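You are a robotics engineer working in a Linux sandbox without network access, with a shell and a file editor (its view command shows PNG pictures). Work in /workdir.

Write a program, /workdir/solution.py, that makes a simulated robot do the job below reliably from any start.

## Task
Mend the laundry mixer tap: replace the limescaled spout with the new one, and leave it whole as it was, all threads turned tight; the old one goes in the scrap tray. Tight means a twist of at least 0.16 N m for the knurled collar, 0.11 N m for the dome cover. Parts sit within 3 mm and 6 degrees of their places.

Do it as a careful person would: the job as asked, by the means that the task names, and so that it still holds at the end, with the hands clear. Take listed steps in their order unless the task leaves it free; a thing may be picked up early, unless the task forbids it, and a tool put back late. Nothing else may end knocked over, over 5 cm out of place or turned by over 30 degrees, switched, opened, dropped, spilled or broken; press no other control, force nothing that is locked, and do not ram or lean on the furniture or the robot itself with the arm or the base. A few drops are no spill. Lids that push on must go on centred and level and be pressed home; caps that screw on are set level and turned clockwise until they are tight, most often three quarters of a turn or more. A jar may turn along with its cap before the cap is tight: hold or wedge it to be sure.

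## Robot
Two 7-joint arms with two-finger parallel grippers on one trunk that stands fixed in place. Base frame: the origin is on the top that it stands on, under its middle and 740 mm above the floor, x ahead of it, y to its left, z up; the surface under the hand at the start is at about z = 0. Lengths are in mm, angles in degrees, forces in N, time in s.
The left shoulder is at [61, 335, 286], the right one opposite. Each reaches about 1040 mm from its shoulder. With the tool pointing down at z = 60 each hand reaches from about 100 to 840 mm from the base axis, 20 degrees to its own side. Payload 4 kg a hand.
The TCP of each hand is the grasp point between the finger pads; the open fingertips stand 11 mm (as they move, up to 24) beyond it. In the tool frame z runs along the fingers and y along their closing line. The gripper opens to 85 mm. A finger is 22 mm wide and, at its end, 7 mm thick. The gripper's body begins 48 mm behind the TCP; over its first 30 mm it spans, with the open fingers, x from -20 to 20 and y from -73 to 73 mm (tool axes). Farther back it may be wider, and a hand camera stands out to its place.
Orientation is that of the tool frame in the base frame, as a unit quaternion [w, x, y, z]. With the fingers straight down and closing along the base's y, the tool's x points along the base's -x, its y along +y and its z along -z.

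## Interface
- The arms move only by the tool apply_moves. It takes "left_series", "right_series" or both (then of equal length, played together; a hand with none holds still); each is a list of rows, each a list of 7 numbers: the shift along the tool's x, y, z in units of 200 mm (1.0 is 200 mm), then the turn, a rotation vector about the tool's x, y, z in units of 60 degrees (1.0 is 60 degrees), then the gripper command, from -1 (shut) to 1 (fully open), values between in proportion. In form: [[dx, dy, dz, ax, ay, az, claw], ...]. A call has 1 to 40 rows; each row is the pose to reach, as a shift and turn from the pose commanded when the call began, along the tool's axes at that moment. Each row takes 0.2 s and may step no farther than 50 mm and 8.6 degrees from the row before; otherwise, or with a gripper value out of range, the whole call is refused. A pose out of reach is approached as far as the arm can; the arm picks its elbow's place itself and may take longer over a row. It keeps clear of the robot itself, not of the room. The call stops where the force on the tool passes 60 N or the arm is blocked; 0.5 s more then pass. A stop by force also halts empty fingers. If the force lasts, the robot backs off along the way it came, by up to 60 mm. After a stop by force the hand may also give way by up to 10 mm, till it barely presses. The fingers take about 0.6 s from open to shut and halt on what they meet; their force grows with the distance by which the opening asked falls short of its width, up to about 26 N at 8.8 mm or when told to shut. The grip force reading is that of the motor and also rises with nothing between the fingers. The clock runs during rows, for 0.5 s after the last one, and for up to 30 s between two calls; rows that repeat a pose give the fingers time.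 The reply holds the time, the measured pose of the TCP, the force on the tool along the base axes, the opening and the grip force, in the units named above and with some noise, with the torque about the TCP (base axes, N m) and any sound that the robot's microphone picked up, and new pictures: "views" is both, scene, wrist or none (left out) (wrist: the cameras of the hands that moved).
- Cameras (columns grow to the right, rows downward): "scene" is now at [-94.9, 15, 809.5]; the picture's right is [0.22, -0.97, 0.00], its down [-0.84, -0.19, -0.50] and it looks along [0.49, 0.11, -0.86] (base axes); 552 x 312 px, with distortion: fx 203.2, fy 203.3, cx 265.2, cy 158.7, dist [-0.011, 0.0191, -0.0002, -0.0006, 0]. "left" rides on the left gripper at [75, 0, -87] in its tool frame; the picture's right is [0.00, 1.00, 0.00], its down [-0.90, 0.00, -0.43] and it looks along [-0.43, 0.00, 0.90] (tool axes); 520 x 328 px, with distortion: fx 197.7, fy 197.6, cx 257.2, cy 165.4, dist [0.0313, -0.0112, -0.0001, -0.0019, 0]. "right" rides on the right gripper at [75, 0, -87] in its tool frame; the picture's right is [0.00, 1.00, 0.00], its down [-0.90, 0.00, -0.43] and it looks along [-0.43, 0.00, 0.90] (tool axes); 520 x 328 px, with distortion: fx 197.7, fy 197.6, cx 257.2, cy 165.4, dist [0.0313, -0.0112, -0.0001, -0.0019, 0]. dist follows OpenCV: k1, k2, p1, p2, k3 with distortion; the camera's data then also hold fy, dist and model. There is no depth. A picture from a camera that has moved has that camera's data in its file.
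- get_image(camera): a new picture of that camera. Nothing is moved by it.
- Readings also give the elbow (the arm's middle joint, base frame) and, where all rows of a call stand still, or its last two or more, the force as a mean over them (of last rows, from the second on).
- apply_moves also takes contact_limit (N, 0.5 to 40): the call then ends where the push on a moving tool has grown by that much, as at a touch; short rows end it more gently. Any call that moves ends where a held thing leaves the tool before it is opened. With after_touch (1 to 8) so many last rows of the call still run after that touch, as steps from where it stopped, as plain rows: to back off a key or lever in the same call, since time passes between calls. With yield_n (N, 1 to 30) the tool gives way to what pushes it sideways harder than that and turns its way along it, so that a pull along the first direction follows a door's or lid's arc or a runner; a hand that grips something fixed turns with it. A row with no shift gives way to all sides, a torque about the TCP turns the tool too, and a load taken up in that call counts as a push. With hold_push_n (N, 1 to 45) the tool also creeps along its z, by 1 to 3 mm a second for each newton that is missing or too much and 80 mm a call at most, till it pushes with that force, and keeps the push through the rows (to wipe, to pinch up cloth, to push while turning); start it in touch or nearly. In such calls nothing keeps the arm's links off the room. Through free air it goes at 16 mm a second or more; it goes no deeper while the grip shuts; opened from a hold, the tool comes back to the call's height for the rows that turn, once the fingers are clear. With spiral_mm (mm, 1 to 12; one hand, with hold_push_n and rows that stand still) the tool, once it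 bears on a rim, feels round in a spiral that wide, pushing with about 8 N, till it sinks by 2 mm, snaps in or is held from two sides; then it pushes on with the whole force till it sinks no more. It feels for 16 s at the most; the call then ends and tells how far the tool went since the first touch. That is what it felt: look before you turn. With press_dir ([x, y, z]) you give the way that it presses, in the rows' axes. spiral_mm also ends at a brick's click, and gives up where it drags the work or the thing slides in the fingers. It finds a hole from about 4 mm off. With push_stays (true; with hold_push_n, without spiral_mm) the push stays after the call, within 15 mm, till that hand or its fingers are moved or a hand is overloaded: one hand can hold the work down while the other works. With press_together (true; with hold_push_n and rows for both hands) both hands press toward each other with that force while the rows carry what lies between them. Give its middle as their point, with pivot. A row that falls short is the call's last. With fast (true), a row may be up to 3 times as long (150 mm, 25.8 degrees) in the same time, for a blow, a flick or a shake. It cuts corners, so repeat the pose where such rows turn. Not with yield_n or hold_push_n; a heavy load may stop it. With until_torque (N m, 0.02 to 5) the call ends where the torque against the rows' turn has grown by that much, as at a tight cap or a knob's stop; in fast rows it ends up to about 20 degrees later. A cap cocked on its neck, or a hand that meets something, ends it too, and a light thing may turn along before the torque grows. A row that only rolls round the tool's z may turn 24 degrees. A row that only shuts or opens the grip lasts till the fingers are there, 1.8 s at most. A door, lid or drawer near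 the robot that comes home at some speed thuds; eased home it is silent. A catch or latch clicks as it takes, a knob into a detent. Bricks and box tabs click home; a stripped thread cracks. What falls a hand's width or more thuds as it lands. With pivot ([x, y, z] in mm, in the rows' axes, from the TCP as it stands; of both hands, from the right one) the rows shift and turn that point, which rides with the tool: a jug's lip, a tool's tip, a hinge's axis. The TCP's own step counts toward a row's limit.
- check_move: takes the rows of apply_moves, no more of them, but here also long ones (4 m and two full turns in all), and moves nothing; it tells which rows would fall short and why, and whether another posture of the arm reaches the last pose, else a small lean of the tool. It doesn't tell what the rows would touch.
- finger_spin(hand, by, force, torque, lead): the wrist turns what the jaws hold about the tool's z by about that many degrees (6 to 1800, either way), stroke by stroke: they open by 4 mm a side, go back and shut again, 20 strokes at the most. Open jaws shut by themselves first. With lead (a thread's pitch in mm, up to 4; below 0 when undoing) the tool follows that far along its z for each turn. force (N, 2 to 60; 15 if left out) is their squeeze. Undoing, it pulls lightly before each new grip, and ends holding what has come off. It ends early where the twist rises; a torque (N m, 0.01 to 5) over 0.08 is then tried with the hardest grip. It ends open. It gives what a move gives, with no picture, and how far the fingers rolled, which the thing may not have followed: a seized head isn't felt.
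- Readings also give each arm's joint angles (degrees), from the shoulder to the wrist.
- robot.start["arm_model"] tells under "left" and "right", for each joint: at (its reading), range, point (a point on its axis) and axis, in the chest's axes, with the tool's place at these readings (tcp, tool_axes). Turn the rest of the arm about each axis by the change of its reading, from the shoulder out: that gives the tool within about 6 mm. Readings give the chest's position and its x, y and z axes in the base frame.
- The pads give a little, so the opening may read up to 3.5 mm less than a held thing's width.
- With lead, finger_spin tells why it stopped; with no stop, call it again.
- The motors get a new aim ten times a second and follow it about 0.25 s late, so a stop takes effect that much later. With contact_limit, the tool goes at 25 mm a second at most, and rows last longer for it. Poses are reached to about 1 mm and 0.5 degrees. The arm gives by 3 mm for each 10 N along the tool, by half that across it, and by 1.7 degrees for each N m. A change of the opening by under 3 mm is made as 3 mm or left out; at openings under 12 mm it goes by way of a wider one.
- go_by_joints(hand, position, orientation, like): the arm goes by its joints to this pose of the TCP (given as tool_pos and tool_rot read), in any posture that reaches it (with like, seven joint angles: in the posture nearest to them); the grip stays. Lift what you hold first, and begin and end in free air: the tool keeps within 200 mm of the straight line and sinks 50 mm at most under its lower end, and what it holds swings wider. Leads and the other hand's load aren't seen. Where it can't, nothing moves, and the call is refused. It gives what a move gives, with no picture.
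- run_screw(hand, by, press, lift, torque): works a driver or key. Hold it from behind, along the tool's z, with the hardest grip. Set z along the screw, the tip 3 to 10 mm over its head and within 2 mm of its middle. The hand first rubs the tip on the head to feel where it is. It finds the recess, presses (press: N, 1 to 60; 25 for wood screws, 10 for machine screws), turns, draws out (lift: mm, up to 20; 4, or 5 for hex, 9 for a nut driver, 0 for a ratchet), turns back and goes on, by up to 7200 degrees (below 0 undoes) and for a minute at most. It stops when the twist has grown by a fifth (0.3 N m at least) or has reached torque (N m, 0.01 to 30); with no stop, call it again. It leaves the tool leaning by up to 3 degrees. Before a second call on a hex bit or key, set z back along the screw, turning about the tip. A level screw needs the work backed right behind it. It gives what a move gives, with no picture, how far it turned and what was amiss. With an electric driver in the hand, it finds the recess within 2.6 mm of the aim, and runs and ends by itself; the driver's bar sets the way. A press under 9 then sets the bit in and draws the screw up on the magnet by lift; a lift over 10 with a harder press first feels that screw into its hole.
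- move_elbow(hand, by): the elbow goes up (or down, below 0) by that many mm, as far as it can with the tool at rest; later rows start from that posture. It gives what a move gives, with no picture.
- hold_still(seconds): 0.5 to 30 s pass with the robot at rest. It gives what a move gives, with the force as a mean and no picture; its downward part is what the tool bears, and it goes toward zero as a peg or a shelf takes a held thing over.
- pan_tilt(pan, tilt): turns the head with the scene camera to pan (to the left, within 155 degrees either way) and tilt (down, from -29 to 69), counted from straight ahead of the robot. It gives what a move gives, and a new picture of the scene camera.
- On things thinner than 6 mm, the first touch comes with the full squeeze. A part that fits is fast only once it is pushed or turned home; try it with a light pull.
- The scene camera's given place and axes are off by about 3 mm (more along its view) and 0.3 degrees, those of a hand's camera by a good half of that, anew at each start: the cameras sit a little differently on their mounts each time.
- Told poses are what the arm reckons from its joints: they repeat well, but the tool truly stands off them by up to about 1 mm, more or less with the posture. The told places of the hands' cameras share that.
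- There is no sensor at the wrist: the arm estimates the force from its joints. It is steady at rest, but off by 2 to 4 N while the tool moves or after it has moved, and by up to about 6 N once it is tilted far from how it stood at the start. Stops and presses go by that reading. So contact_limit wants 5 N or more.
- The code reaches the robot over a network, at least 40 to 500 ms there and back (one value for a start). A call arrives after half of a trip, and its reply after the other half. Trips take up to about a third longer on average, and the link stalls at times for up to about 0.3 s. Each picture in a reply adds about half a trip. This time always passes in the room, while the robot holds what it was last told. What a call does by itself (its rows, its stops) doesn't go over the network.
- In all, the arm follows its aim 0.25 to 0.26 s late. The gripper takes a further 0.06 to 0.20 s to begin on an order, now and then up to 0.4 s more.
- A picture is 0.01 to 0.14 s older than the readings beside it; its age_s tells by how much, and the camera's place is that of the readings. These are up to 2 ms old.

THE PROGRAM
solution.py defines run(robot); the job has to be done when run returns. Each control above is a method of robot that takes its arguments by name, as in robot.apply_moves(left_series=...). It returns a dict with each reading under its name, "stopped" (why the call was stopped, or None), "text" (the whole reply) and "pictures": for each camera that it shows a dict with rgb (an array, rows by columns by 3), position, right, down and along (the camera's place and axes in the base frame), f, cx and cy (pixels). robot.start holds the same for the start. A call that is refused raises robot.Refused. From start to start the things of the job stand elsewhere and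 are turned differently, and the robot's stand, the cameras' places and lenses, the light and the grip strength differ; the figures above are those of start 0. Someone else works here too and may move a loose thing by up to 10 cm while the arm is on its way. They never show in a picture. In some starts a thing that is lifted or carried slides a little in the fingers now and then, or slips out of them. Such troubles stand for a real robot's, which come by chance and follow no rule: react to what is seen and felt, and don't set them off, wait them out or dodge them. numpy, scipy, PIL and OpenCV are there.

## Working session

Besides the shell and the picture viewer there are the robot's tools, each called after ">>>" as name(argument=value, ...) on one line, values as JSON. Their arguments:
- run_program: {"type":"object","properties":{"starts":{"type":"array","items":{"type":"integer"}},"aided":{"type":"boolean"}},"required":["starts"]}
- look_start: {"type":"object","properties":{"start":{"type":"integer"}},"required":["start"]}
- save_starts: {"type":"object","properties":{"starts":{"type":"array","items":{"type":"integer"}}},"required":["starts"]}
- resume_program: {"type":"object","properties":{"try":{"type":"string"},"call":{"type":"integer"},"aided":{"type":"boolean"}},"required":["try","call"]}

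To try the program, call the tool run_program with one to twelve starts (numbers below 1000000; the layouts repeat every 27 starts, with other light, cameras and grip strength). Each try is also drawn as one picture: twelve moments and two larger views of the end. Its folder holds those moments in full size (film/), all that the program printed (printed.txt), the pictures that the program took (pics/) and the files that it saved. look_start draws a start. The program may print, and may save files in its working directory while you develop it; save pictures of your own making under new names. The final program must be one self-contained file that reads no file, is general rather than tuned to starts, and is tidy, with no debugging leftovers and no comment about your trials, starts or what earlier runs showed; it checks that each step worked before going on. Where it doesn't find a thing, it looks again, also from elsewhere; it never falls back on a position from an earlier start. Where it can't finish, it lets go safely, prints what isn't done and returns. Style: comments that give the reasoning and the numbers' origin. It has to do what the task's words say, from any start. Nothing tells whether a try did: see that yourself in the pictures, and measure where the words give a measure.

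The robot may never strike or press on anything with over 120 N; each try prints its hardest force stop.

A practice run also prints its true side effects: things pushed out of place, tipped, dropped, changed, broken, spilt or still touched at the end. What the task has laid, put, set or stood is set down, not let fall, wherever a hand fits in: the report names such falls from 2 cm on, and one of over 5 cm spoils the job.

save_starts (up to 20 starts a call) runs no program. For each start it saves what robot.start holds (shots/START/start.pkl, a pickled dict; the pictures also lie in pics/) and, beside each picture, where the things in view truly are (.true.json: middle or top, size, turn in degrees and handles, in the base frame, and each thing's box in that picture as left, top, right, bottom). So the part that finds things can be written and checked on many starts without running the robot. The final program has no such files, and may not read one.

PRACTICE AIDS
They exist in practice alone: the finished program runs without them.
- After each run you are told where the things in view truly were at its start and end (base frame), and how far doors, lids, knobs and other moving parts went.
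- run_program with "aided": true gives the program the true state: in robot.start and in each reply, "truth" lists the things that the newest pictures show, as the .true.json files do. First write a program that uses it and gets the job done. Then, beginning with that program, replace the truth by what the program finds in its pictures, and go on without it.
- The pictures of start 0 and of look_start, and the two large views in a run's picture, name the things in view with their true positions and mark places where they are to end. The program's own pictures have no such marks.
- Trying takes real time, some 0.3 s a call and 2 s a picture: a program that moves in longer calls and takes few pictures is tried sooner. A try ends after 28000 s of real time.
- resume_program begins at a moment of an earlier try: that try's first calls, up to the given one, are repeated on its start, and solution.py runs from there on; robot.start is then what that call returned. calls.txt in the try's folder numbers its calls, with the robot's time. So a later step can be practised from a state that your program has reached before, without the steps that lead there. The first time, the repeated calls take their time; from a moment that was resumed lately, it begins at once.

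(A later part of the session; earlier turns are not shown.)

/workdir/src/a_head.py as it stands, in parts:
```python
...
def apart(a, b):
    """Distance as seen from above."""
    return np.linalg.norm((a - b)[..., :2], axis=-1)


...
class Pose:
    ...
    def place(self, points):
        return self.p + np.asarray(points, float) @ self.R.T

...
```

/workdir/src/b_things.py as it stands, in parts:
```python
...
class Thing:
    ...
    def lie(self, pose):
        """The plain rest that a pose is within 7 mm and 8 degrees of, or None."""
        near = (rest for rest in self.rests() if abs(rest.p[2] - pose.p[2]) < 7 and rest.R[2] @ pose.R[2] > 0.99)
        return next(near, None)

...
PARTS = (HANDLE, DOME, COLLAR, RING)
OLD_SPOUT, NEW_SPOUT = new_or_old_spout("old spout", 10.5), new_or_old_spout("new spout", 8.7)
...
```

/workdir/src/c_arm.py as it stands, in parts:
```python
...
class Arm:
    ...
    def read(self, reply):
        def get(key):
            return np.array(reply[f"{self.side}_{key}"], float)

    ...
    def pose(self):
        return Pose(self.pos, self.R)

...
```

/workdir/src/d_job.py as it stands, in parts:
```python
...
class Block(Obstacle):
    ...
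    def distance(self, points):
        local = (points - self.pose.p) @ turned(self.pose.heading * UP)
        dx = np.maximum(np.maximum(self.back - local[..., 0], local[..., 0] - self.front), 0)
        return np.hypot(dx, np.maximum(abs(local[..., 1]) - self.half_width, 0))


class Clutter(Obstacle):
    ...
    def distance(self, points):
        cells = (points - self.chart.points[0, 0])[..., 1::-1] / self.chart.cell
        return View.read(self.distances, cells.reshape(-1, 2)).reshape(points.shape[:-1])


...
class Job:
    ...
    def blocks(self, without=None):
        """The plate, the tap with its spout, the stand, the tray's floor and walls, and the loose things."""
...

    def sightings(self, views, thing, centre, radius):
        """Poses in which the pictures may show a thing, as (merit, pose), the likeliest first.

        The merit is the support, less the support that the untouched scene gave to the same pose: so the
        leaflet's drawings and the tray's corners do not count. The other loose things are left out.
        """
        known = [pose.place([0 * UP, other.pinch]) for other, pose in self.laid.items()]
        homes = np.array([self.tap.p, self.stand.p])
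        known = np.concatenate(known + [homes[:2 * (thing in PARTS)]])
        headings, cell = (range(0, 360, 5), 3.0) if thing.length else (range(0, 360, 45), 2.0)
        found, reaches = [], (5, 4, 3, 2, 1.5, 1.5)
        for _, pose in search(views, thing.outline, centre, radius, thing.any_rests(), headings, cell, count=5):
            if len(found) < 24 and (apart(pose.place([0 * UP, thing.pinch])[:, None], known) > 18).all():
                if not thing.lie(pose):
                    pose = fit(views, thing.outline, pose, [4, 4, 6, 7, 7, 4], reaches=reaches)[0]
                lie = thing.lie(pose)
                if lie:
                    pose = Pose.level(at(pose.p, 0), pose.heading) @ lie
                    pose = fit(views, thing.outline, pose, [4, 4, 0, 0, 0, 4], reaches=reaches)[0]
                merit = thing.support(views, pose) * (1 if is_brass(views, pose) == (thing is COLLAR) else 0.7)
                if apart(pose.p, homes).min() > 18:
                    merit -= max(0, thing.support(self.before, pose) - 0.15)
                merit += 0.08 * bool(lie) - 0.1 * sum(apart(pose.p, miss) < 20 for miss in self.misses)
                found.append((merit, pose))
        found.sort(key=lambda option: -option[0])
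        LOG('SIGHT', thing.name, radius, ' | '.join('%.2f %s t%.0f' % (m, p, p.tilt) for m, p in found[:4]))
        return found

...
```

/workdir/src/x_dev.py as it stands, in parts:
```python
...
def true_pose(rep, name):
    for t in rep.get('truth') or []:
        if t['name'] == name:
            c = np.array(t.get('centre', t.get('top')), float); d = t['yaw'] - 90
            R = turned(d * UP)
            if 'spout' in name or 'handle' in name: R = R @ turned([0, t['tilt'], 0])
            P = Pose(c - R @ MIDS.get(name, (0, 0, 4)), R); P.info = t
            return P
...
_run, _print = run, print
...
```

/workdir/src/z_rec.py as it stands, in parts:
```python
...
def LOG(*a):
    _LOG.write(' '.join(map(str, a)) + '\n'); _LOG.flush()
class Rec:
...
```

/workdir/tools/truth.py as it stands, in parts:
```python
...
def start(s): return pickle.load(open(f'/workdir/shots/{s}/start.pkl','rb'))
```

>>> run_program(starts=[21,101,105,108,1,107], aided=true)

```text
start 21: the program ran to its end; ended at 826 s after 467 calls; force stops 0; side effects: none; picture: runs/029_start21/film.png
truly, at the start (base frame, mm): new spout middle [239.0, -275.0, 59.0], turned -72.0 degrees; glide ring middle [419.0, -50.0, 134.0], turned -90.0 degrees; knurled collar middle [420.0, -50.0, 145.0], turned -90.0 degrees; dome cover middle [420.0, -50.0, 160.0], turned -90.0 degrees; tap handle middle [382.0, -50.0, 190.0], turned -90.0 degrees; limescaled spout middle [341.0, -50.0, 117.0], turned -90.0 degrees; mixer scrap top [512.0, 244.0, 4.0], turned -82.0 degrees; scrap tray middle [512.0, 244.0, 14.0], turned -82.0 degrees
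truly, at the end (base frame, mm): new spout middle [342.0, -50.0, 118.0], turned -90.0 degrees; glide ring middle [420.0, -50.0, 134.0], turned -33.0 degrees; knurled collar middle [420.0, -50.0, 145.0], turned -157.0 degrees; dome cover middle [420.0, -50.0, 160.0], turned 27.0 degrees; tap handle middle [382.0, -50.0, 190.0], turned -91.0 degrees; limescaled spout middle [510.0, 240.0, 31.0], turned -81.0 degrees; spout stand middle [249.0, -272.0, 24.0], turned -72.0 degrees
handle: it slipped out of the fingers
The tap is mended.

start 101: the program ran to its end; ended at 987 s after 522 calls; force stops 0; side effects: none; picture: runs/029_start101/film.png
truly, at the start (base frame, mm): new spout middle [336.0, -310.0, 59.0], turned -71.0 degrees; glide ring middle [319.0, -50.0, 134.0], turned -90.0 degrees; knurled collar middle [320.0, -50.0, 145.0], turned -90.0 degrees; dome cover middle [320.0, -50.0, 160.0], turned -90.0 degrees; tap handle middle [282.0, -50.0, 190.0], turned -90.0 degrees; limescaled spout middle [241.0, -50.0, 117.0], turned -90.0 degrees; mixer scrap top [339.0, 237.0, 4.0], turned -72.0 degrees
truly, at the end (base frame, mm): new spout middle [242.0, -50.0, 118.0], turned -90.0 degrees; glide ring middle [320.0, -50.0, 135.0], turned -152.0 degrees; knurled collar middle [320.0, -50.0, 145.0], turned 3.0 degrees; dome cover middle [320.0, -50.0, 160.0], turned 19.0 degrees; tap handle middle [282.0, -51.0, 190.0], turned -89.0 degrees; limescaled spout middle [337.0, 232.0, 31.0], turned -72.0 degrees; mixer scrap top [339.0, 237.0, 4.0], turned -72.0 degrees; spout stand middle [346.0, -306.0, 24.0], turned -71.0 degrees
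new spout: it does not go on
The tap is mended.

start 105: the program ran to its end; ended at 800 s after 415 calls; force stops 0; side effects: none; picture: runs/029_start105/film.png
truly, at the start (base frame, mm): new spout middle [246.0, -183.0, 59.0], turned -95.0 degrees; glide ring middle [419.0, 50.0, 134.0], turned -90.0 degrees; knurled collar middle [420.0, 50.0, 145.0], turned -90.0 degrees; dome cover middle [420.0, 50.0, 160.0], turned -90.0 degrees; tap handle middle [382.0, 50.0, 190.0], turned -90.0 degrees; limescaled spout middle [341.0, 50.0, 117.0], turned -90.0 degrees; mixer scrap top [292.0, 286.0, 4.0], turned -106.0 degrees; scrap tray middle [292.0, 286.0, 14.0], turned -106.0 degrees; spout stand middle [256.0, -184.0, 24.0], turned -95.0 degrees
truly, at the end (base frame, mm): new spout middle [342.0, 50.0, 118.0], turned -90.0 degrees; glide ring middle [420.0, 49.0, 135.0], turned -97.0 degrees; knurled collar middle [420.0, 50.0, 145.0], turned -99.0 degrees; dome cover middle [420.0, 50.0, 160.0], turned -86.0 degrees; tap handle middle [382.0, 50.0, 190.0], turned -90.0 degrees; limescaled spout middle [291.0, 287.0, 31.0], turned -105.0 degrees; mixer scrap top [292.0, 286.0, 4.0], turned -106.0 degrees; scrap tray middle [292.0, 286.0, 14.0], turned -106.0 degrees
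The tap is mended.

start 108: the program ran to its end; ended at 861 s after 411 calls; force stops 0; side effects: none; picture: runs/029_start108/film.png
truly, at the start (base frame, mm): new spout middle [301.0, -201.0, 59.0], turned -109.0 degrees; glide ring middle [419.0, 0.0, 134.0], turned -90.0 degrees; knurled collar middle [420.0, 0.0, 145.0], turned -90.0 degrees; dome cover middle [420.0, 0.0, 160.0], turned -90.0 degrees; tap handle middle [382.0, 0.0, 190.0], turned -90.0 degrees; limescaled spout middle [341.0, 0.0, 117.0], turned -90.0 degrees; mixer scrap top [467.0, 304.0, 4.0], turned -59.0 degrees; spout stand middle [311.0, -205.0, 24.0], turned -109.0 degrees
truly, at the end (base frame, mm): new spout middle [342.0, 0.0, 118.0], turned -90.0 degrees; glide ring middle [420.0, 0.0, 135.0], turned 180.0 degrees; knurled collar middle [420.0, 0.0, 145.0], turned -103.0 degrees; dome cover middle [420.0, 0.0, 160.0], turned -89.0 degrees; tap handle middle [382.0, -1.0, 190.0], turned -89.0 degrees; limescaled spout middle [474.0, 303.0, 31.0], turned -60.0 degrees; mixer scrap top [467.0, 304.0, 4.0], turned -59.0 degrees
The tap is mended.

start 1: the program ran to its end; ended at 698 s after 393 calls; force stops 0; side effects: none; picture: runs/029_start1/film.png
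truly, at the start (base frame, mm): new spout middle [327.0, -179.0, 59.0], turned -123.0 degrees; glide ring middle [369.0, 50.0, 134.0], turned -90.0 degrees; knurled collar middle [370.0, 50.0, 145.0], turned -90.0 degrees; dome cover middle [370.0, 50.0, 160.0], turned -90.0 degrees; tap handle middle [332.0, 50.0, 190.0], turned -90.0 degrees; limescaled spout middle [291.0, 50.0, 117.0], turned -90.0 degrees; mixer scrap top [319.0, 386.0, 4.0], turned -110.0 degrees; spout stand middle [336.0, -185.0, 24.0], turned -123.0 degrees; leaflet middle [616.0, -220.0, 133.0], turned -98.0 degrees; scrap tray middle [319.0, 386.0, 14.0], turned -110.0 degrees
truly, at the end (base frame, mm): new spout middle [292.0, 50.0, 118.0], turned -91.0 degrees; glide ring middle [371.0, 49.0, 135.0], turned -121.0 degrees; knurled collar middle [370.0, 50.0, 145.0], turned -14.0 degrees; dome cover middle [370.0, 50.0, 160.0], turned -88.0 degrees; tap handle middle [332.0, 50.0, 190.0], turned -90.0 degrees; limescaled spout middle [319.0, 389.0, 31.0], turned 69.0 degrees; mixer scrap top [319.0, 386.0, 4.0], turned -110.0 degrees; scrap tray middle [319.0, 386.0, 14.0], turned -110.0 degrees
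The tap is mended.

start 107: the program ran to its end; ended at 1094 s after 589 calls; force stops 0; side effects: none; picture: runs/029_start107/film.png
truly, at the start (base frame, mm): new spout middle [273.0, -356.0, 59.0], turned -87.0 degrees; glide ring middle [419.0, -100.0, 134.0], turned -90.0 degrees; knurled collar middle [420.0, -100.0, 145.0], turned -90.0 degrees; dome cover middle [420.0, -100.0, 160.0], turned -90.0 degrees; tap handle middle [382.0, -100.0, 190.0], turned -90.0 degrees; limescaled spout middle [341.0, -100.0, 117.0], turned -90.0 degrees; mixer scrap top [369.0, 132.0, 4.0], turned -61.0 degrees; scrap tray middle [369.0, 132.0, 14.0], turned -61.0 degrees
truly, at the end (base frame, mm): new spout middle [342.0, -100.0, 118.0], turned -90.0 degrees; glide ring middle [420.0, -100.0, 134.0], turned 138.0 degrees; knurled collar middle [420.0, -100.0, 145.0], turned 78.0 degrees; dome cover middle [420.0, -100.0, 160.0], turned -63.0 degrees; tap handle middle [382.0, -100.0, 190.0], turned -90.0 degrees; limescaled spout middle [368.0, 131.0, 31.0], turned -60.0 degrees; mixer scrap top [369.0, 132.0, 4.0], turned -61.0 degrees; spout stand middle [283.0, -355.0, 24.0], turned -87.0 degrees
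dome cover: it slipped out of the fingers
dome cover: it does not come free
new spout: it slipped out of the fingers
The tap is mended.
```

```bash
cd /workdir; cp -r src src_v3
for s in 21 101 107; do echo == $s; tools/ev 029_start$s 230 | grep -v "^TRUE mixer\|PLATE\|^STEM\|^TRAY\|^TIGHT"; done
```

```text
== 21
TRUE dome cover (420.0 -50.0 151.0 h-180.0)
TRUE tap handle (420.0 -50.0 170.5 h-180.0)
TRUE new spout (313.2 -250.9 20.0 h-162.0)
TAP 0.67 (420.5 -50.2 0.0 h179.9)
SPOUT 0.78 (313.0 -250.2 20.0 h-160.0)
SPOUT 0.8 (313.5 -249.8 20.0 h-160.0)
WORKER right
LAID handle 0.1 (580.6 -60.5 0.0 h-90.0)
LAID dome cover -0.3 (310.8 129.9 0.0 h-30.0)
LAID collar -0.7 (470.1 -240.5 0.0 h-90.0)
LAID glide ring -0.1 (419.9 -370.4 0.0 h-90.0)
PLAN left 0 0.38 (596.5 255.1 8.9 h-171.0)
PLAN left 0 0.8 (420.4 -49.3 78.5 h179.9)
NADIR new spout 0.76 (313.7 -250.0 20.0 h-161.9)
NADIR new spout 0.8 (313.7 -250.0 20.0 h-162.0)
SLEEVE 0.85 [-0.9 -0.4 -0.3]
TRUE new spout [  1.3   0.  177.7] turn 0.0 tilt 2
SEAT 58.5 [-3.4  0.1 -1.2]
SEAT 27.2 [-1.4  0.7 -1.5]
SEAT 3.0 [-0.1 -0.4 -1. ]
NADIR glide ring 0.86 (420.9 -370.9 0.1 h-90.0)
NADIR glide ring 0.83 (420.6 -369.9 0.1 h-90.0)
TRUE glide ring [ -1.  -1. 197.] turn 77.0 tilt 0
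SEAT 0.5 [-0.8  0.4  1.9]
NADIR collar 0.85 (471.2 -240.7 0.1 h-90.0)
NADIR collar 0.74 (470.4 -240.2 0.1 h-90.0)
TRUE knurled collar [  0.  -1. 197.] turn -66.0 tilt 0
SEAT 0.6 [1.6 1.7 1. ]
NADIR dome cover 0.75 (310.2 129.8 0.0 h-30.0)
NADIR dome cover 0.71 (309.6 127.0 0.0 h-30.0)
TRUE dome cover [  1.  -1. 198.] turn 118.0 tilt 0
SEAT 0.9 [1.3 1.2 1. ]
TURN 0.56 -2.0
TRUE new spout [ 0.6 -0.7 80.4] turn -2.0 tilt 1
TRUE knurled collar [  0.   0. 139.] turn -67.0 tilt 0
TURN 0.64 -0.7
TRUE new spout [ 0.7  0.  80.4] turn 0.0 tilt 1
TRUE knurled collar [  0.   0. 139.] turn -67.0 tilt 0
NADIR handle 0.75 (580.9 -60.8 0.1 h-91.2)
NADIR handle 0.84 (580.8 -62.0 0.1 h-89.8)
PRINT handle: it slipped out of the fingers
TROUBLE handle Lost('it slipped out of the fingers')
SIGHT handle 170 0.82 (567.3 -56.4 0.0 h-99.6) t0 | 0.82 (567.3 -56.4 0.0 h-99.6) t0 | 0.56 (567.4 -54.8 26.5 h-99.9) t150 | 0.50 (570.9 -90.9 22.5 h-92.9) t90
SIGHT handle 24 0.85 (567.3 -56.5 0.0 h-99.3) t0 | 0.85 (567.3 -56.6 0.0 h-99.3) t0 | 0.85 (567.3 -56.5 0.0 h-99.3) t0 | 0.62 (567.0 -56.3 28.6 h-101.1) t152
FOUND handle (567.3 -56.5 0.0 h-99.3) tilt 0 (0.0 0.0 0.0 h0.0)
TRUE tap handle [560.0, -94.0, 20.0] tilt 0 ERR [ 1.2  0.  -0.5] 0
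NADIR handle 0.7 (567.6 -56.7 0.0 h-99.4)
NADIR handle 0.85 (566.5 -57.4 0.0 h-99.4)
TRUE tap handle [ -0.   -0.7 198.5] turn -1.0 tilt 0
SEAT 1.0 [0.2 0.1 3. ]
SNAP [-2.5 -1.7 22.5] [421.1 -49.8 221.4] True
PRINT The tap is mended.
END t 826.1 cpu 16
== 101
TRUE dome cover (320.0 -50.0 151.0 h-180.0)
TRUE tap handle (320.0 -50.0 170.5 h-180.0)
TRUE new spout (409.8 -284.6 20.0 h-161.0)
TAP 0.69 (320.6 -50.9 0.0 h-180.0)
SPOUT 0.6 (413.1 -285.9 20.0 h-160.0)
SPOUT 0.82 (411.1 -283.0 20.0 h-160.0)
WORKER left
LAID handle 0.4 (490.5 -0.7 0.0 h120.0)
LAID dome cover -0.4 (579.8 69.5 0.0 h-120.0)
LAID collar -0.7 (569.7 179.5 0.0 h-120.0)
LAID glide ring -0.4 (559.7 289.5 0.0 h-90.0)
PLAN left 0 0.62 (421.4 263.4 8.9 h-162.0)
PLAN right 0 0.73 (320.0 -50.7 78.5 h-180.0)
NADIR new spout 0.84 (410.2 -285.9 20.0 h-161.9)
NADIR new spout 0.82 (410.5 -285.4 20.0 h-161.5)
SLEEVE 0.85 [ 0.8  1.  -0.9]
TRUE new spout [  2.5   0.  182.5] turn 0.0 tilt 4
SEAT 68.6 [ 0.1 -0.5 -2.7]
SEAT 41.5 [ 1.7 -0.1 -1.2]
SEAT 37.9 [ 1.5  0.  -1. ]
SEAT 35.3 [ 2.1 -0.3 -1. ]
PRINT new spout: it does not go on
TROUBLE new spout Trouble('it does not go on')
LAID new spout -3.6 (626.4 1.4 0.0 h-150.0)
SIGHT new spout 170 0.67 (622.6 -1.0 54.8 h-147.8) t172 | 0.66 (622.7 -1.1 54.8 h-147.8) t172 | 0.59 (622.6 -1.3 64.3 h-149.6) t169 | 0.58 (632.5 -8.7 16.0 h-146.4) t13
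SIGHT new spout 24 0.63 (632.0 3.9 4.9 h-152.1) t12 | 0.62 (632.0 3.8 4.9 h-152.1) t12 | 0.59 (621.9 -1.3 54.8 h-147.4) t172 | 0.54 (622.0 -1.6 62.0 h-151.0) t169
FOUND new spout (632.0 3.9 4.9 h-152.1) tilt 12 (0.0 0.0 4.9 h0.0)
TRUE new spout [557.0, -37.0, 27.0] tilt 12 ERR [ 0.5  1.3 -0.2] 0
PLAN right 0 0.18 (320.4 -50.5 78.5 h-180.0)
NADIR new spout 0.69 (631.1 4.0 4.9 h-150.0)
NADIR new spout 0.68 (631.7 4.6 4.9 h-149.7)
SLEEVE 0.75 [-0.5  1.8 -2.7]
TRUE new spout [  0.9  -0.4 185.1] turn -1.0 tilt 3
SEAT -1.7 [ 1.5 -0.6 -0.5]
NADIR glide ring 0.88 (559.6 289.2 0.1 h-90.0)
NADIR glide ring 0.85 (559.4 289.1 0.1 h-90.0)
TRUE glide ring [  1.  -1. 200.] turn -35.0 tilt 1
SEAT -0.2 [0.5 0.3 4.6]
NADIR collar 0.94 (570.1 179.5 0.0 h-120.0)
NADIR collar 0.77 (569.6 179.8 0.0 h-120.0)
TRUE knurled collar [  0.   0. 200.] turn 94.0 tilt 0
SEAT -0.8 [0.1 0.6 1.7]
NADIR dome cover 0.55 (580.0 68.7 0.1 h-120.0)
NADIR dome cover 0.6 (580.4 69.0 0.1 h-120.0)
TRUE dome cover [ -1.   0. 197.] turn 109.0 tilt 0
SEAT 1.2 [ 0.1 -0.9  2.6]
TURN 0.57 -4.5
TRUE new spout [ 0.6 -0.1 80.4] turn -3.0 tilt 1
TRUE knurled collar [  0.   0. 139.] turn 93.0 tilt 0
TURN 0.57 -0.7
TRUE new spout [ 0.7  0.  80.4] turn 0.0 tilt 1
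TRUE knurled collar [  0.   0. 139.] turn 93.0 tilt 0
NADIR handle 0.71 (490.8 -1.8 0.0 h118.8)
NADIR handle 0.74 (490.7 -1.4 0.0 h119.7)
TRUE tap handle [ -0.7  -0.3 199.2] turn 1.0 tilt 1
SEAT 1.1 [1.7 0.3 1.6]
SNAP [-1.5  4.  21.3] [319.9 -50.6 221.3] True
PRINT The tap is mended.
END t 987.3 cpu 24
== 107
TRUE dome cover (420.0 -100.0 151.0 h-180.0)
TRUE tap handle (420.0 -100.0 170.5 h-180.0)
TRUE new spout (350.9 -351.9 20.0 h-177.0)
TAP 0.7 (418.7 -101.7 0.0 h-179.9)
SPOUT 0.49 (351.2 -356.7 20.0 h-176.0)
SPOUT 0.81 (348.8 -352.7 20.0 h-176.0)
WORKER right
LAID handle 1.3 (578.5 -31.6 0.0 h-90.0)
PRINT dome cover: it slipped out of the fingers
TROUBLE dome cover Lost('it slipped out of the fingers')
PRINT dome cover: it does not come free
TROUBLE dome cover Trouble('it does not come free')
LAID dome cover -2.3 (479.4 -291.2 0.0 h-90.0)
SIGHT dome cover 170 0.81 (479.4 -291.6 0.0 h-135.0) t0 | 0.68 (473.4 -287.4 5.0 h-47.1) t30 | 0.65 (477.8 -287.5 6.9 h0.4) t16 | 0.63 (471.4 -284.5 13.0 h45.0) t180
SIGHT dome cover 24 0.87 (479.0 -291.3 0.0 h134.8) t0 | 0.87 (479.0 -291.3 0.0 h90.0) t0 | 0.76 (477.4 -289.6 1.7 h-44.9) t9 | 0.60 (476.0 -287.6 22.0 h-46.3) t150
FOUND dome cover (479.0 -291.3 0.0 h134.8) tilt 0 (0.0 0.0 0.0 h0.0)
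TRUE dome cover [480.0, -291.0, 9.0] tilt 0 ERR [-1.  -0.3  0. ] 0
LAID collar -0.0 (519.2 58.8 0.0 h-60.0)
LAID glide ring -0.4 (419.6 -491.3 0.0 h-120.0)
PLAN right 0 0.13 (440.3 176.8 8.9 h-150.0)
PLAN left -18 2.51 (419.3 -101.2 78.5 h-179.9)
NADIR new spout 0.71 (351.1 -352.6 20.0 h-177.1)
NADIR new spout 0.8 (351.0 -352.0 20.0 h-176.6)
PRINT new spout: it slipped out of the fingers
TROUBLE new spout Lost('it slipped out of the fingers')
SIGHT new spout 170 0.76 (372.7 -521.0 23.7 h179.3) t90 | 0.76 (373.0 -520.9 23.7 h179.5) t90 | 0.68 (361.3 -503.8 53.1 h-174.1) t98 | 0.59 (403.6 -471.4 17.3 h146.3) t101
SIGHT new spout 24 0.65 (371.9 -517.3 23.7 h-179.5) t90 | 0.52 (372.4 -519.8 25.8 h177.2) t100 | 0.47 (354.6 -516.7 23.7 h175.6) t90 | 0.44 (380.2 -497.5 4.9 h165.7) t12
FOUND new spout (371.9 -517.3 23.7 h-179.5) tilt 90 (0.0 0.0 23.7 h0.0)
TRUE new spout [294.0, -479.0, 19.0] tilt 90 ERR [-0.1  0.  -2.1] 0
PINCH right -5 (262.5 -463.3 26.4 h0.5) [ -0. -12.   0.]
LAID new spout -13.7 (636.1 54.9 0.0 h120.0)
SIGHT new spout 170 0.67 (636.6 52.6 4.9 h120.4) t12 | 0.65 (636.6 52.6 4.9 h120.4) t12 | 0.64 (636.6 52.6 4.9 h120.4) t12 | 0.63 (632.1 60.5 54.8 h121.2) t172
SIGHT new spout 24 0.84 (636.5 53.0 4.9 h120.7) t12 | 0.83 (636.5 53.1 4.9 h121.0) t12 | 0.70 (631.6 61.3 54.8 h121.2) t172 | 0.70 (631.6 61.2 54.8 h121.3) t172
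FOUND new spout (636.5 53.0 4.9 h120.7) tilt 12 (0.0 0.0 4.9 h0.0)
TRUE new spout [594.0, 127.0, 27.0] tilt 12 ERR [-0.6 -1.4 -0.2] 0
PLAN left 0 0.23 (420.4 -100.6 78.5 h-179.9)
NADIR new spout 0.58 (637.3 54.1 4.9 h124.4)
NADIR new spout 0.85 (636.2 53.3 4.9 h120.8)
SLEEVE 0.88 [-0.3  0.8  0.1]
TRUE new spout [  0.3  -1.4 182.7] turn -1.0 tilt 2
SEAT -0.1 [-0.1  0.5 -2.1]
NADIR glide ring 0.81 (420.6 -492.1 0.1 h-120.0)
NADIR glide ring 0.76 (419.9 -492.6 0.1 h-120.0)
TRUE glide ring [  1.   0. 203.] turn -72.0 tilt 0
SEAT -2.2 [1.9 0.6 0.8]
NADIR collar 0.81 (519.1 57.9 0.1 h-60.0)
NADIR collar 0.68 (518.9 56.9 0.1 h-60.0)
TRUE knurled collar [  0.   0. 195.] turn 168.0 tilt 0
SEAT 2.6 [ 3.6  0.9 -0.5]
NADIR dome cover 0.65 (479.3 -290.7 0.0 h134.8)
NADIR dome cover 0.77 (479.3 -293.7 0.0 h134.8)
TRUE dome cover [  0.  -1. 199.] turn 28.0 tilt 0
SEAT 0.3 [ 1.9  1.7 -0.8]
TURN 0.66 -1.7
TRUE new spout [ 0.6 -0.7 80.4] turn -2.0 tilt 1
TRUE knurled collar [  0.   0. 139.] turn 168.0 tilt 0
TURN 0.57 -0.2
TRUE new spout [ 0.7  0.  80.4] turn 0.0 tilt 1
TRUE knurled collar [  0.   0. 139.] turn 168.0 tilt 0
NADIR handle 0.79 (579.1 -32.7 0.1 h-91.4)
NADIR handle 0.81 (579.4 -33.5 0.1 h-89.8)
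TRUE tap handle [  3.3  -0.2 197.9] turn 7.0 tilt 5
SEAT 17.8 [ 0.6  0.  -0.6]
SEAT 11.9 [ 1.   1.7 -1. ]
SEAT 8.6 [ 2.6  2.2 -0.4]
SNAP [-3.  -1.  20.7] [ 419.5 -101.   221.2] True
PRINT The tap is mended.
END t 1093.9 cpu 40
```

```bash
cd /workdir; grep -h "^TRUE new spout \[" runs/024_*/log.txt runs/023_*/log.txt | awk 'NR%1==0' | cut -c1-80 | grep -v " 80\.\| 79\.\| 78\." ; grep -A32 "^PLAN right" runs/029_start101/log.txt | head -60 | cut -c1-200 | sed 's/ J .*//'
```

```text
TRUE new spout [ -1.   -1.3 180. ] turn 2.0 tilt 0
TRUE new spout [ -1.    0.4 181. ] turn 1.0 tilt 0
TRUE new spout [ -1.   -0.3 181. ] turn 2.0 tilt 0
TRUE new spout [ -1.   -0.3 179. ] turn 2.0 tilt 0
TRUE new spout [ -1.    0.7 181. ] turn 2.0 tilt 0
TRUE new spout [ -1.    0.7 180. ] turn 2.0 tilt 0
TRUE new spout [ -0.    0.4 180. ] turn 1.0 tilt 0
TRUE new spout [ -1.   -0.3 180. ] turn 2.0 tilt 0
TRUE new spout [ -0.   -0.3 180. ] turn 2.0 tilt 0
PLAN right 0 0.73 (320.0 -50.7 78.5 h-180.0)
#200 t410 r jaws<sight_stem<plan_spout<fit_spout p 300.0 -439.8 419.9 h -23.8 tl 0.0 0.2 F 1.1 -0.1 -0.4 Mz -0.03 w 85.1 g 0
#201 t414 r move<go<travel<circle p 297.9 21.1 301.5 h -72.6 tl -0.0 0.2 F 2.2 0.1 0.1 Mz -0.01 w 85.1 g 0
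#202 t416 r move<go<travel<circle p 298.1 21.5 261.2 h -72.6 tl -0.0 0.2 F 0.7 0.3 0.6 Mz -0.09 w 85.1 g 0
#203 pic right look<circle<sight_stem<plan_spout
#204 t421 r move<go<travel<circle p 269.5 -105.8 260.7 h 47.4 tl 0.3 0.1 F 3.0 1.8 1.0 Mz -0.10 w 85.1 g 0
#205 t422 r lift_elbow<travel<circle<sight_stem p 269.9 -105.7 260.6 h 47.3 tl 0.3 0.1 F 3.1 2.0 1.0 Mz -0.10 w 85.1 g 0
#206 pic right look<circle<sight_stem<plan_spout
#207 t423 r lift_elbow<travel<circle<sight_stem p 269.9 -105.7 260.7 h 47.3 tl 0.3 0.1 F 3.0 1.9 0.9 Mz -0.10 w 85.1 g 0
#208 t427 r move<go<travel<circle p 394.1 -66.5 261.4 h 167.8 tl 0.0 0.3 F -1.1 -1.1 1.1 Mz -0.10 w 85.1 g 0
#209 t430 r lift_elbow<travel<circle<sight_stem p 393.9 -66.6 260.8 h 167.6 tl 0.0 0.2 F 1.7 -0.2 0.9 Mz -0.03 w 85.1 g 0
#210 pic right look<circle<sight_stem<plan_spout
FITPLATE 0.89 (320.4 -50.8 0.0 h-180.0) [-0.15  0.27  0.02 -0.01  0.03  0.02]
STEM right 0.98 (320.4 -50.5 0.0 h-180.0) [0.05 0.52 0.   0.   0.   0.  ]
#211 t431 r jaws<take_spout<fit_spout<insist p 394.0 -66.5 260.9 h 167.6 tl 0.1 0.2 F 1.6 -0.2 0.8 Mz -0.03 w 50.4 g 0
#212 t436 r move<go<travel<take_spout p 350.4 -301.0 260.0 h 22.0 tl -0.1 0.3 F 1.6 2.2 0.0 Mz -0.05 w 50.0 g 0
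#213 t437 r move<go<travel<take_spout p 349.8 -305.0 260.4 h 19.9 tl 0.1 0.4 F 2.3 2.1 0.0 Mz -0.04 w 50.0 g 0
#214 pic right look<look_at<take_spout<fit_spout
NADIR new spout 0.84 (410.2 -285.9 20.0 h-161.9)
#215 t439 r move<go<take_spout<fit_spout p 348.8 -305.1 148.8 h 18.1 tl -0.1 0.2 F 0.8 0.7 1.9 Mz 0.11 w 50.0 g 0
#216 pic right look<look_at<take_spout<fit_spout
NADIR new spout 0.82 (410.5 -285.4 20.0 h-161.5)
#217 t441 r move<line_up<take<take_spout p 348.8 -305.2 112.2 h 18.5 tl -0.1 0.2 F 1.7 -0.7 2.4 Mz 0.00 w 50.0 g 0
#218 t442 r move<line_up<take<take_spout p 348.6 -305.9 108.3 h 18.5 tl -0.1 0.2 F 1.9 -0.3 2.8 Mz -0.02 w 50.0 g 0
#219 t443 r move<line_up<take<take_spout p 349.4 -306.0 105.0 h 18.5 tl -0.1 0.2 F 1.2 -0.1 2.3 Mz 0.05 w 50.0 g 0
#220 t446 r move<lower<take<take_spout p 349.6 -306.1 69.5 h 18.5 tl -0.1 0.2 F 2.0 -0.4 2.6 Mz -0.01 w 50.0 g 0
#221 t447 r jaws<grasp<take<take_spout p 349.3 -306.0 69.4 h 18.5 tl -0.1 0.2 F 1.6 0.1 2.7 Mz -0.02 w 20.7 g 30
#222 t455 r move<lift<take_spout<fit_spout p 349.6 -306.4 229.4 h 18.5 tl -0.0 0.2 F 1.1 1.9 -2.3 Mz 0.01 w 20.7 g 29
#223 t457 r move<lift<take_spout<fit_spout p 349.1 -306.3 244.8 h 18.5 tl -0.0 0.2 F 1.0 1.5 -3.2 Mz -0.01 w 20.7 g 29
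#224 t458 r move<rise<travel<fit_spout p 349.5 -306.9 259.9 h 18.5 tl -0.0 0.2 F 0.9 0.7 -2.8 Mz 0.01 w 20.7 g 29
#225 t461 r move<go<travel<fit_spout p 255.8 -50.0 261.0 h 0.1 tl 0.2 0.3 F 1.8 -2.1 -2.4 Mz 0.06 w 20.7 g 29
#226 pic right look<held_spout<fit_spout<insist
SLEEVE 0.85 [ 0.8  1.  -0.9]
--
PLAN right 0 0.18 (320.4 -50.5 78.5 h-180.0)
#266 t582 r jaws<take_spout<fit_spout<insist p 572.4 -69.3 299.9 h -89.4 tl 0.1 0.4 F 0.9 0.6 0.5 Mz 0.14 w 50.0 g 0
#267 t586 r move<go<travel<take_spout p 566.7 -30.9 300.0 h 28.0 tl 10.8 5.7 F 1.9 -1.3 1.0 Mz -0.05 w 50.0 g 0
#268 t588 r move<go<travel<take_spout p 567.3 -30.6 259.6 h 28.0 tl 10.7 5.7 F 1.2 -0.8 -0.1 Mz 0.18 w 50.0 g 0
#269 pic right look<look_at<take_spout<fit_spout
NADIR new spout 0.69 (631.1 4.0 4.9 h-150.0)
#270 t591 r move<go<take_spout<fit_spout p 567.1 -32.7 119.4 h 29.8 tl 10.8 6.0 F -0.3 0.3 1.3 Mz -0.06 w 50.0 g 0
#271 pic right look<look_at<take_spout<fit_spout
NADIR new spout 0.68 (631.7 4.6 4.9 h-149.7)
#272 t593 r move<line_up<take<take_spout p 567.9 -31.5 82.8 h 29.8 tl 10.7 6.0 F -1.0 -0.1 0.4 Mz 0.07 w 50.0 g 0
#273 t594 r move<line_up<take<take_spout p 568.4 -33.0 78.8 h 29.8 tl 10.8 6.0 F -0.4 -0.1 0.0 Mz -0.03 w 50.0 g 0
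#274 t594 r move<line_up<take<take_spout p 568.0 -33.1 74.4 h 29.8 tl 10.7 6.0 F 0.8 0.4 0.6 Mz -0.09 w 50.0 g 0
#275 t597 r move<lower<take<take_spout p 567.9 -32.9 39.1 h 29.8 tl 10.7 6.0 F 0.8 0.4 1.9 Mz -0.12 w 50.0 g 0
#276 t598 r jaws<grasp<take<take_spout p 567.9 -33.0 40.6 h 29.8 tl 10.8 6.0 F 0.7 0.4 2.0 Mz -0.21 w 20.7 g 29
#277 t607 r move<lift<take_spout<fit_spout p 567.8 -33.5 198.7 h 29.9 tl 10.3 6.3 F 0.7 -0.1 -3.8 Mz -0.13 w 20.7 g 28
#278 t610 r move<lift<take_spout<fit_spout p 567.4 -33.3 245.4 h 29.9 tl 10.2 6.3 F 0.7 0.0 -4.3 Mz -0.08 w 20.7 g 29
#279 t611 r move<rise<travel<fit_spout p 566.9 -33.9 260.0 h 29.9 tl 10.2 6.3 F 1.0 0.1 -3.4 Mz -0.10 w 20.7 g 29
#280 t614 r move<go<travel<fit_spout p 255.2 -50.5 260.3 h -0.0 tl 0.3 0.1 F 2.6 1.6 -1.4 Mz -0.05 w 20.7 g 28
#281 pic right look<held_spout<fit_spout<insist
SLEEVE 0.75 [-0.5  1.8 -2.7]
#282 t615 r move<line_up<fit_spout<insist p 254.7 -48.0 238.8 h -0.0 tl 0.3 0.1 F 1.0 1.0 -1.2 Mz -0.18 w 20.7 g 28
#283 t616 r move<line_up<fit_spout<insist p 254.6 -48.8 234.8 h -0.0 tl 0.2 0.1 F 0.6 1.0 -0.5 Mz -0.06 w 20.7 g 29
#284 t617 r move<line_up<fit_spout<insist p 255.0 -48.6 231.4 h -0.0 tl 0.2 0.1 F 0.9 1.4 -0.2 Mz -0.04 w 20.7 g 29
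#285 pic right DEV<fit_spout<insist
TRUE new spout [  0.9  -0.4 185.1] turn -1.0 tilt 3
#286 t625 r move<lower<slide_on<fit_spout p 255.2 -49.4 129.2 h -0.1 tl 0.2 -0.0 F 0.6 -1.2 -0.1 Mz -0.11 w 20.7 g 29
```

```bash
cd /workdir; grep -n -B6 -A28 "^PRINT dome cover: it slipped" runs/029_start107/log.txt | cut -c1-330 | sed -E 's/ J( -?[0-9]+){7}//'
```

```text
106-#92 t174 r jaws<unscrew<take_off<remove p 419.6 -101.7 178.0 h 93.0 tl 0.1 0.1 F 0.6 0.5 -2.0 Mz -0.17 w 61.6 g 0
107-#93 t177 r move<unscrew<take_off<remove p 419.8 -101.3 178.5 h -27.1 tl -0.1 -0.2 F 2.4 1.3 -0.2 Mz 0.01 w 61.6 g 0
108-#94 t178 r jaws<grasp<unscrew<take_off p 419.7 -101.1 178.5 h -26.6 tl -0.1 -0.2 F 0.9 0.7 -1.4 Mz 0.03 w 47.5 g 34
109-#95 t181 r move<unscrew<take_off<remove p 419.3 -100.5 178.8 h 93.6 tl 0.0 0.0 F -0.3 4.3 -1.9 Mz -0.02 w 47.5 g 34
110-#96 t181 r move<unscrew<take_off<remove p 419.2 -100.5 180.4 h 93.6 tl 0.0 0.0 F -0.5 4.5 -3.6 Mz -0.13 w 47.5 g 34
111-#97 t185 r move<lift<take_off<remove p 419.7 -101.3 232.7 h 93.2 tl 0.1 0.1 F 0.8 1.6 -2.9 Mz 0.04 w 39.1 g 33
112:PRINT dome cover: it slipped out of the fingers
113-TROUBLE dome cover Lost('it slipped out of the fingers')
114-#98 t186 r jaws<let_go<insist p 419.7 -101.3 232.6 h 93.2 tl 0.1 -0.1 F 0.8 1.6 -2.5 Mz 0.03 w 59.3 g 0
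115-#99 t187 r move<rise<let_go<insist p 419.4 -101.4 300.5 h 93.2 tl 0.1 0.1 F 1.3 0.4 -3.5 Mz -0.04 w 59.3 g 0
116-#100 t191 r move<go<travel<take_off p 418.9 -101.1 299.5 h -27.1 tl -0.1 0.1 F 1.8 0.8 0.3 Mz -0.09 w 59.3 g 0
117-#101 t193 r move<go<travel<take_off p 419.6 -101.5 249.4 h -27.0 tl -0.1 0.1 F 3.0 1.4 1.6 Mz 0.26 w 59.3 g 0
118-#102 t194 r jaws<take_off<recover<insist p 419.4 -101.5 250.4 h -27.0 tl -0.1 0.1 F 2.7 0.5 -0.7 Mz 0.15 w 74.1 g 0
119-#103 t195 r move<line_up<take<take_off p 419.2 -101.1 202.6 h -26.9 tl -0.1 0.0 F 0.2 0.4 0.1 Mz 0.21 w 74.1 g 0
120-#104 t196 r move<line_up<take<take_off p 419.3 -101.3 198.2 h -27.0 tl -0.1 0.1 F 1.6 0.8 -0.4 Mz 0.15 w 74.1 g 0
121-#105 t197 r move<line_up<take<take_off p 419.4 -101.2 195.0 h -27.0 tl -0.1 0.1 F 0.6 0.0 -0.6 Mz 0.10 w 74.1 g 0
122-#106 t198 r move<lower<take<take_off p 419.7 -101.4 174.6 h -26.9 tl -0.1 0.1 F 1.9 0.9 0.2 Mz 0.24 w 74.1 g 0
123-#107 t200 r jaws<grasp<take<take_off p 420.1 -101.1 174.7 h -27.0 tl 0.0 0.1 F 1.1 0.7 0.9 Mz 0.18 w 46.7 g 33
124-#108 t202 r move<lift<take_off<recover p 420.1 -101.1 174.6 h -27.0 tl -0.1 0.1 F 2.0 0.3 -1.4 Mz 0.04 w 46.7 g 34 stopped in row 3 (right hand): the force on the tool changed by as much as was asked; the commanded pose now lies on the row's line, as far along as the tool got
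125-PRINT dome cover: it does not come free
126-TROUBLE dome cover Trouble('it does not come free')
127-#109 t203 r jaws<let_go<insist p 420.2 -101.1 174.7 h -26.9 tl 0.0 0.1 F 0.6 -0.2 0.2 Mz 0.01 w 66.9 g 0
128-#110 t205 r move<rise<let_go<insist p 419.3 -101.2 299.9 h -26.9 tl 0.0 0.1 F -0.3 -0.7 -2.3 Mz -0.14 w 66.9 g 0
129-#111 t205 r move<go<travel<take_off p 419.3 -101.2 299.6 h -26.9 tl -0.1 0.1 F -0.4 -0.7 -2.0 Mz -0.14 w 66.9 g 0
130-#112 t207 r move<go<travel<take_off p 419.3 -101.2 249.7 h -26.9 tl -0.1 0.0 F 2.1 0.2 -0.5 Mz 0.08 w 66.9 g 0
131-#113 t208 r jaws<take_off<recover<insist p 419.2 -101.2 249.7 h -26.9 tl -0.1 0.0 F 2.0 0.2 -0.5 Mz 0.07 w 74.9 g 0
132-#114 t209 r move<line_up<take<take_off p 419.5 -101.3 202.6 h -26.9 tl -0.1 0.0 F 1.7 0.7 -1.5 Mz 0.00 w 74.9 g 0
133-#115 t210 r move<line_up<take<take_off p 419.4 -101.2 199.6 h -26.9 tl -0.1 0.0 F 1.8 1.1 0.5 Mz -0.05 w 74.9 g 0
134-#116 t211 r move<line_up<take<take_off p 419.6 -101.4 195.0 h -26.9 tl -0.1 0.0 F 1.2 1.7 -1.1 Mz 0.09 w 74.5 g 0
135-#117 t212 r move<lower<take<take_off p 419.2 -101.6 175.1 h -27.0 tl -0.1 0.0 F 1.4 -0.2 -0.1 Mz 0.03 w 74.5 g 0
136-#118 t214 r jaws<grasp<take<take_off p 419.3 -100.8 175.6 h -26.9 tl -0.1 0.1 F 3.5 1.4 -1.6 Mz 0.03 w 46.7 g 33
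137-#119 t218 r move<lift<take_off<recover p 419.2 -101.5 232.9 h -26.9 tl -0.1 0.1 F 1.2 0.2 -4.1 Mz -0.06 w 46.7 g 34
138-#120 t220 r move<go<travel<lay_down p 480.0 -291.6 232.4 h -0.3 tl -0.3 0.2 F 0.4 2.0 -1.4 Mz 0.03 w 46.7 g 33
139-#121 t222 r move<go<travel<lay_down p 479.7 -291.6 54.2 h 0.1 tl 0.0 0.0 F 0.8 0.4 -1.4 Mz 0.17 w 46.7 g 33
140-#122 t227 r move<lower<lay_down<recover p 479.6 -291.2 21.5 h 0.1 tl -0.1 -0.0 F 1.4 -0.2 -0.2 Mz -0.18 w 46.7 g 34 stopped in row 20 (right hand): the force on the tool changed by as much as was asked; the commanded pose now lies on the row's line, as far along as the tool got
```

```bash
cd /workdir; for r in runs/029_* runs/028_* runs/024_*; do echo $r $(grep -A3 "^SLEEVE" $r/log.txt | grep "^SLEEVE" | tr '\n' ' ') $(grep "^TRUE new spout \[.* 1[78][0-9]\.[0-9 ]\] turn" $r/log.txt| cut -c15-) $(grep "grasp<take.*spout\|grasp<take_tube<fit" $r/log.txt | sed -E 's/.* (w [0-9.]+ g [0-9]+).*/\1/' | tr '\n' ' '); done; grep -n "TUBE_" src_v2/a_head.py
```

```text
runs/029_start1 SLEEVE 0.8 [ 0.5 0.1 -1. ] w 20.8 g 40 w 20.8 g 40
runs/029_start101 SLEEVE 0.85 [ 0.8 1. -0.9] SLEEVE 0.75 [-0.5 1.8 -2.7] [ 2.5 0. 182.5] turn 0.0 tilt 4 [ 0.9 -0.4 185.1] turn -1.0 tilt 3 w 20.7 g 29 w 20.7 g 30 w 20.7 g 29
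runs/029_start105 SLEEVE 0.82 [-0.2 0.4 -2.6] w 20.8 g 34 w 20.8 g 34
runs/029_start107 SLEEVE 0.88 [-0.3 0.8 0.1] [ 0.3 -1.4 182.7] turn -1.0 tilt 2 w 20.9 g 34 w 20.9 g 34 w 20.9 g 34
runs/029_start108 SLEEVE 0.76 [ 0.5 0. -2.1] w 20.8 g 31 w 20.8 g 31
runs/029_start21 SLEEVE 0.85 [-0.9 -0.4 -0.3] [ 1.3 0. 177.7] turn 0.0 tilt 2 w 20.6 g 40 w 20.6 g 40
runs/028_start10 SLEEVE 0.8 [-0.3 1.4 -0.8] [ -0.2 0.2 182. ] turn 0.0 tilt 0 w 20.8 g 38 w 20.8 g 38
runs/024_start10 w 20.8 g 38
runs/024_start100 SLEEVE 0.82 [-0.2 -0.5 -1. ] SLEEVE 0.82 [-0.1 -0.7 -0.8] [ -1. -1.3 180. ] turn 2.0 tilt 0 w 20.8 g 30 w 20.8 g 31
runs/024_start101
runs/024_start102 SLEEVE 0.88 [-2.7 0.4 -2.7] SLEEVE 0.79 [-3.1 0.6 -1.5] [ -1. 0.4 181. ] turn 1.0 tilt 0 w 20.7 g 30 w 20.7 g 30
runs/024_start103 SLEEVE 0.86 [-0.2 1.2 -0.8] SLEEVE 0.84 [-0.3 1.3 -0.9] [ -1. -0.3 181. ] turn 2.0 tilt 0 w 20.7 g 31 w 20.7 g 30
runs/024_start104 SLEEVE 0.86 [ 0.2 1.1 -1.8] SLEEVE 0.86 [-0.4 0.3 -0.8] [ -1. -0.3 179. ] turn 2.0 tilt 0 w 20.8 g 26 w 20.8 g 26
runs/024_start105
runs/024_start106 SLEEVE 0.86 [ 0.3 -0.8 -1.3] SLEEVE 0.85 [ 0.4 -0.5 -1.2] [ -1. 0.7 181. ] turn 2.0 tilt 0 w 20.8 g 27 w 20.8 g 28
runs/024_start107 SLEEVE 0.86 [-0.2 0.2 -0.8] SLEEVE 0.83 [-0.2 0.3 -1.3] [ -1. 0.7 180. ] turn 2.0 tilt 0 w 20.9 g 34 w 20.9 g 34
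runs/024_start108
runs/024_start109 SLEEVE 0.83 [-2.6 0.6 -1.5] SLEEVE 0.75 [-2.9 0.1 -1.2] [ -0. 0.4 180. ] turn 1.0 tilt 0 w 20.8 g 26 w 20.8 g 26
runs/024_start15 SLEEVE 0.88 [ 0.3 -0.7 -1.8] SLEEVE 0.8 [ 0.2 -0.2 -1.6] [ -1. -0.3 180. ] turn 2.0 tilt 0 w 20.9 g 24 w 20.9 g 25
15:TUBE_GRIP = np.array([65.0, 0.0, 40.5])
16:TUBE_AXIS = np.array([0.956, 0.0, 0.292])
17:TUBE_WIDTH = 21.0
```

```bash
cd /workdir; cat > /tmp/sub.py <<'EOF'
def sub(f, a, b):
    f='/workdir/src/'+f
    s=open(f).read(); assert s.count(a)==1, (f,a,s.count(a))
    open(f,'w').write(s.replace(a,b))
EOF
python - <<'EOF'
import sys; sys.path.insert(0,'/tmp')
from sub import sub
sub('d_job.py','''    def sightings(self''','''    def borne(self, thing, pose):
        """Whether it could rest so: in a plain lie on the free table, or else on or against something."""
        points = pose.place(thing.outline(pose.R.T @ [0, 1e4, 1e4])[:, 0])
        tops = [block.top for block in self.blocks() if block.distance(points).min() < 10]
        return points[:, 2].min() < max(tops) + 10 if tops else bool(thing.lie(pose))

    def sightings(self''')
sub('d_job.py','''                merit += 0.08 * bool(lie) - 0.1 * sum(apart(pose.p, miss) < 20 for miss in self.misses)
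''','''                merit += 0.08 * bool(lie) - 0.2 * (not self.borne(thing, pose))
                merit -= 0.1 * sum(apart(pose.p, miss) < 20 for miss in self.misses)
''')
EOF
cat > src/x_drops.py <<'EOF'
class Dropper(Rec):
    """lets go after so many rows of carrying"""
    fuse = None
    def __getattr__(s, name):
        f = Rec.__getattr__(s, name)
        if name != 'apply_moves': return f
        def call(**kw):
            key = 'left_series' if 'left_series' in kw else 'right_series'
            rows = kw[key]
            if rows[0][6] > -0.99: s.fuse = None
            if s.fuse is None or not np.any(np.array(rows)[:, :6]): return f(**kw)
            cost = 1.0 if 'contact_limit' not in kw else 0.3
            if s.fuse >= len(rows) * cost:
                s.fuse -= len(rows) * cost; return f(**kw)
            k = int(s.fuse / cost); s.fuse = None
            w = s.last[key.split('_')[0] + '_opening']
            rows = [list(r) for r in rows[:min(k + 4, 40)]]
            for r in rows[k:]: r[6] = (w + 10) / 42.5 - 1
            while len(rows) < min(k + 4, 40): rows.append(rows[-1])
            f(**{key: rows})
            rep = dict(f(**{key: [[0] * 6 + [-1]]}))
            rep['text'] += '\nstopped: the held thing left the tool'; rep['stopped'] = 'left'
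            LOG('DROP forced', np.round(rep[key.split('_')[0] + '_tool_pos']))
            return rep
        return call
DROPS = None
def run(robot):
    robot = Dropper(robot)
    rng = np.random.default_rng(int(abs(robot.start['left_tool_pos'][0]) * 1000 + robot.start['right_tool_pos'][2] * 10) + SEED)
    things = [t for t in (*PARTS, OLD_SPOUT, NEW_SPOUT) if DROPS is None or t.name in DROPS]
    plan = {t: ('take_spout' if t not in PARTS else rng.choice(['take_off', 'pick_up'])) for t in things}
    lift = Job.lift
    def hooked(job, thing, grip, z):
        if plan.get(thing) == _sys._getframe(1).f_code.co_name:
            robot.fuse = rng.uniform(1, 30 if thing in (NEW_SPOUT, OLD_SPOUT) else 19); del plan[thing]
        return lift(job, thing, grip, z)
    Job.lift = hooked
    for n in ('dome cover', 'tap handle', 'new spout', 'mixer scrap'): LOG('TRUE', n, true_pose(robot.start, n))
    try: _run(robot)
    except Exception:
        import traceback; LOG('CRASH', traceback.format_exc()); raise
    LOG('END t', robot.last['t'], 'cpu %.0f' % (_time.process_time() - robot.t0))
SEED = 0
EOF
./mk src/x_drops.py
```

```text
(no output)
```

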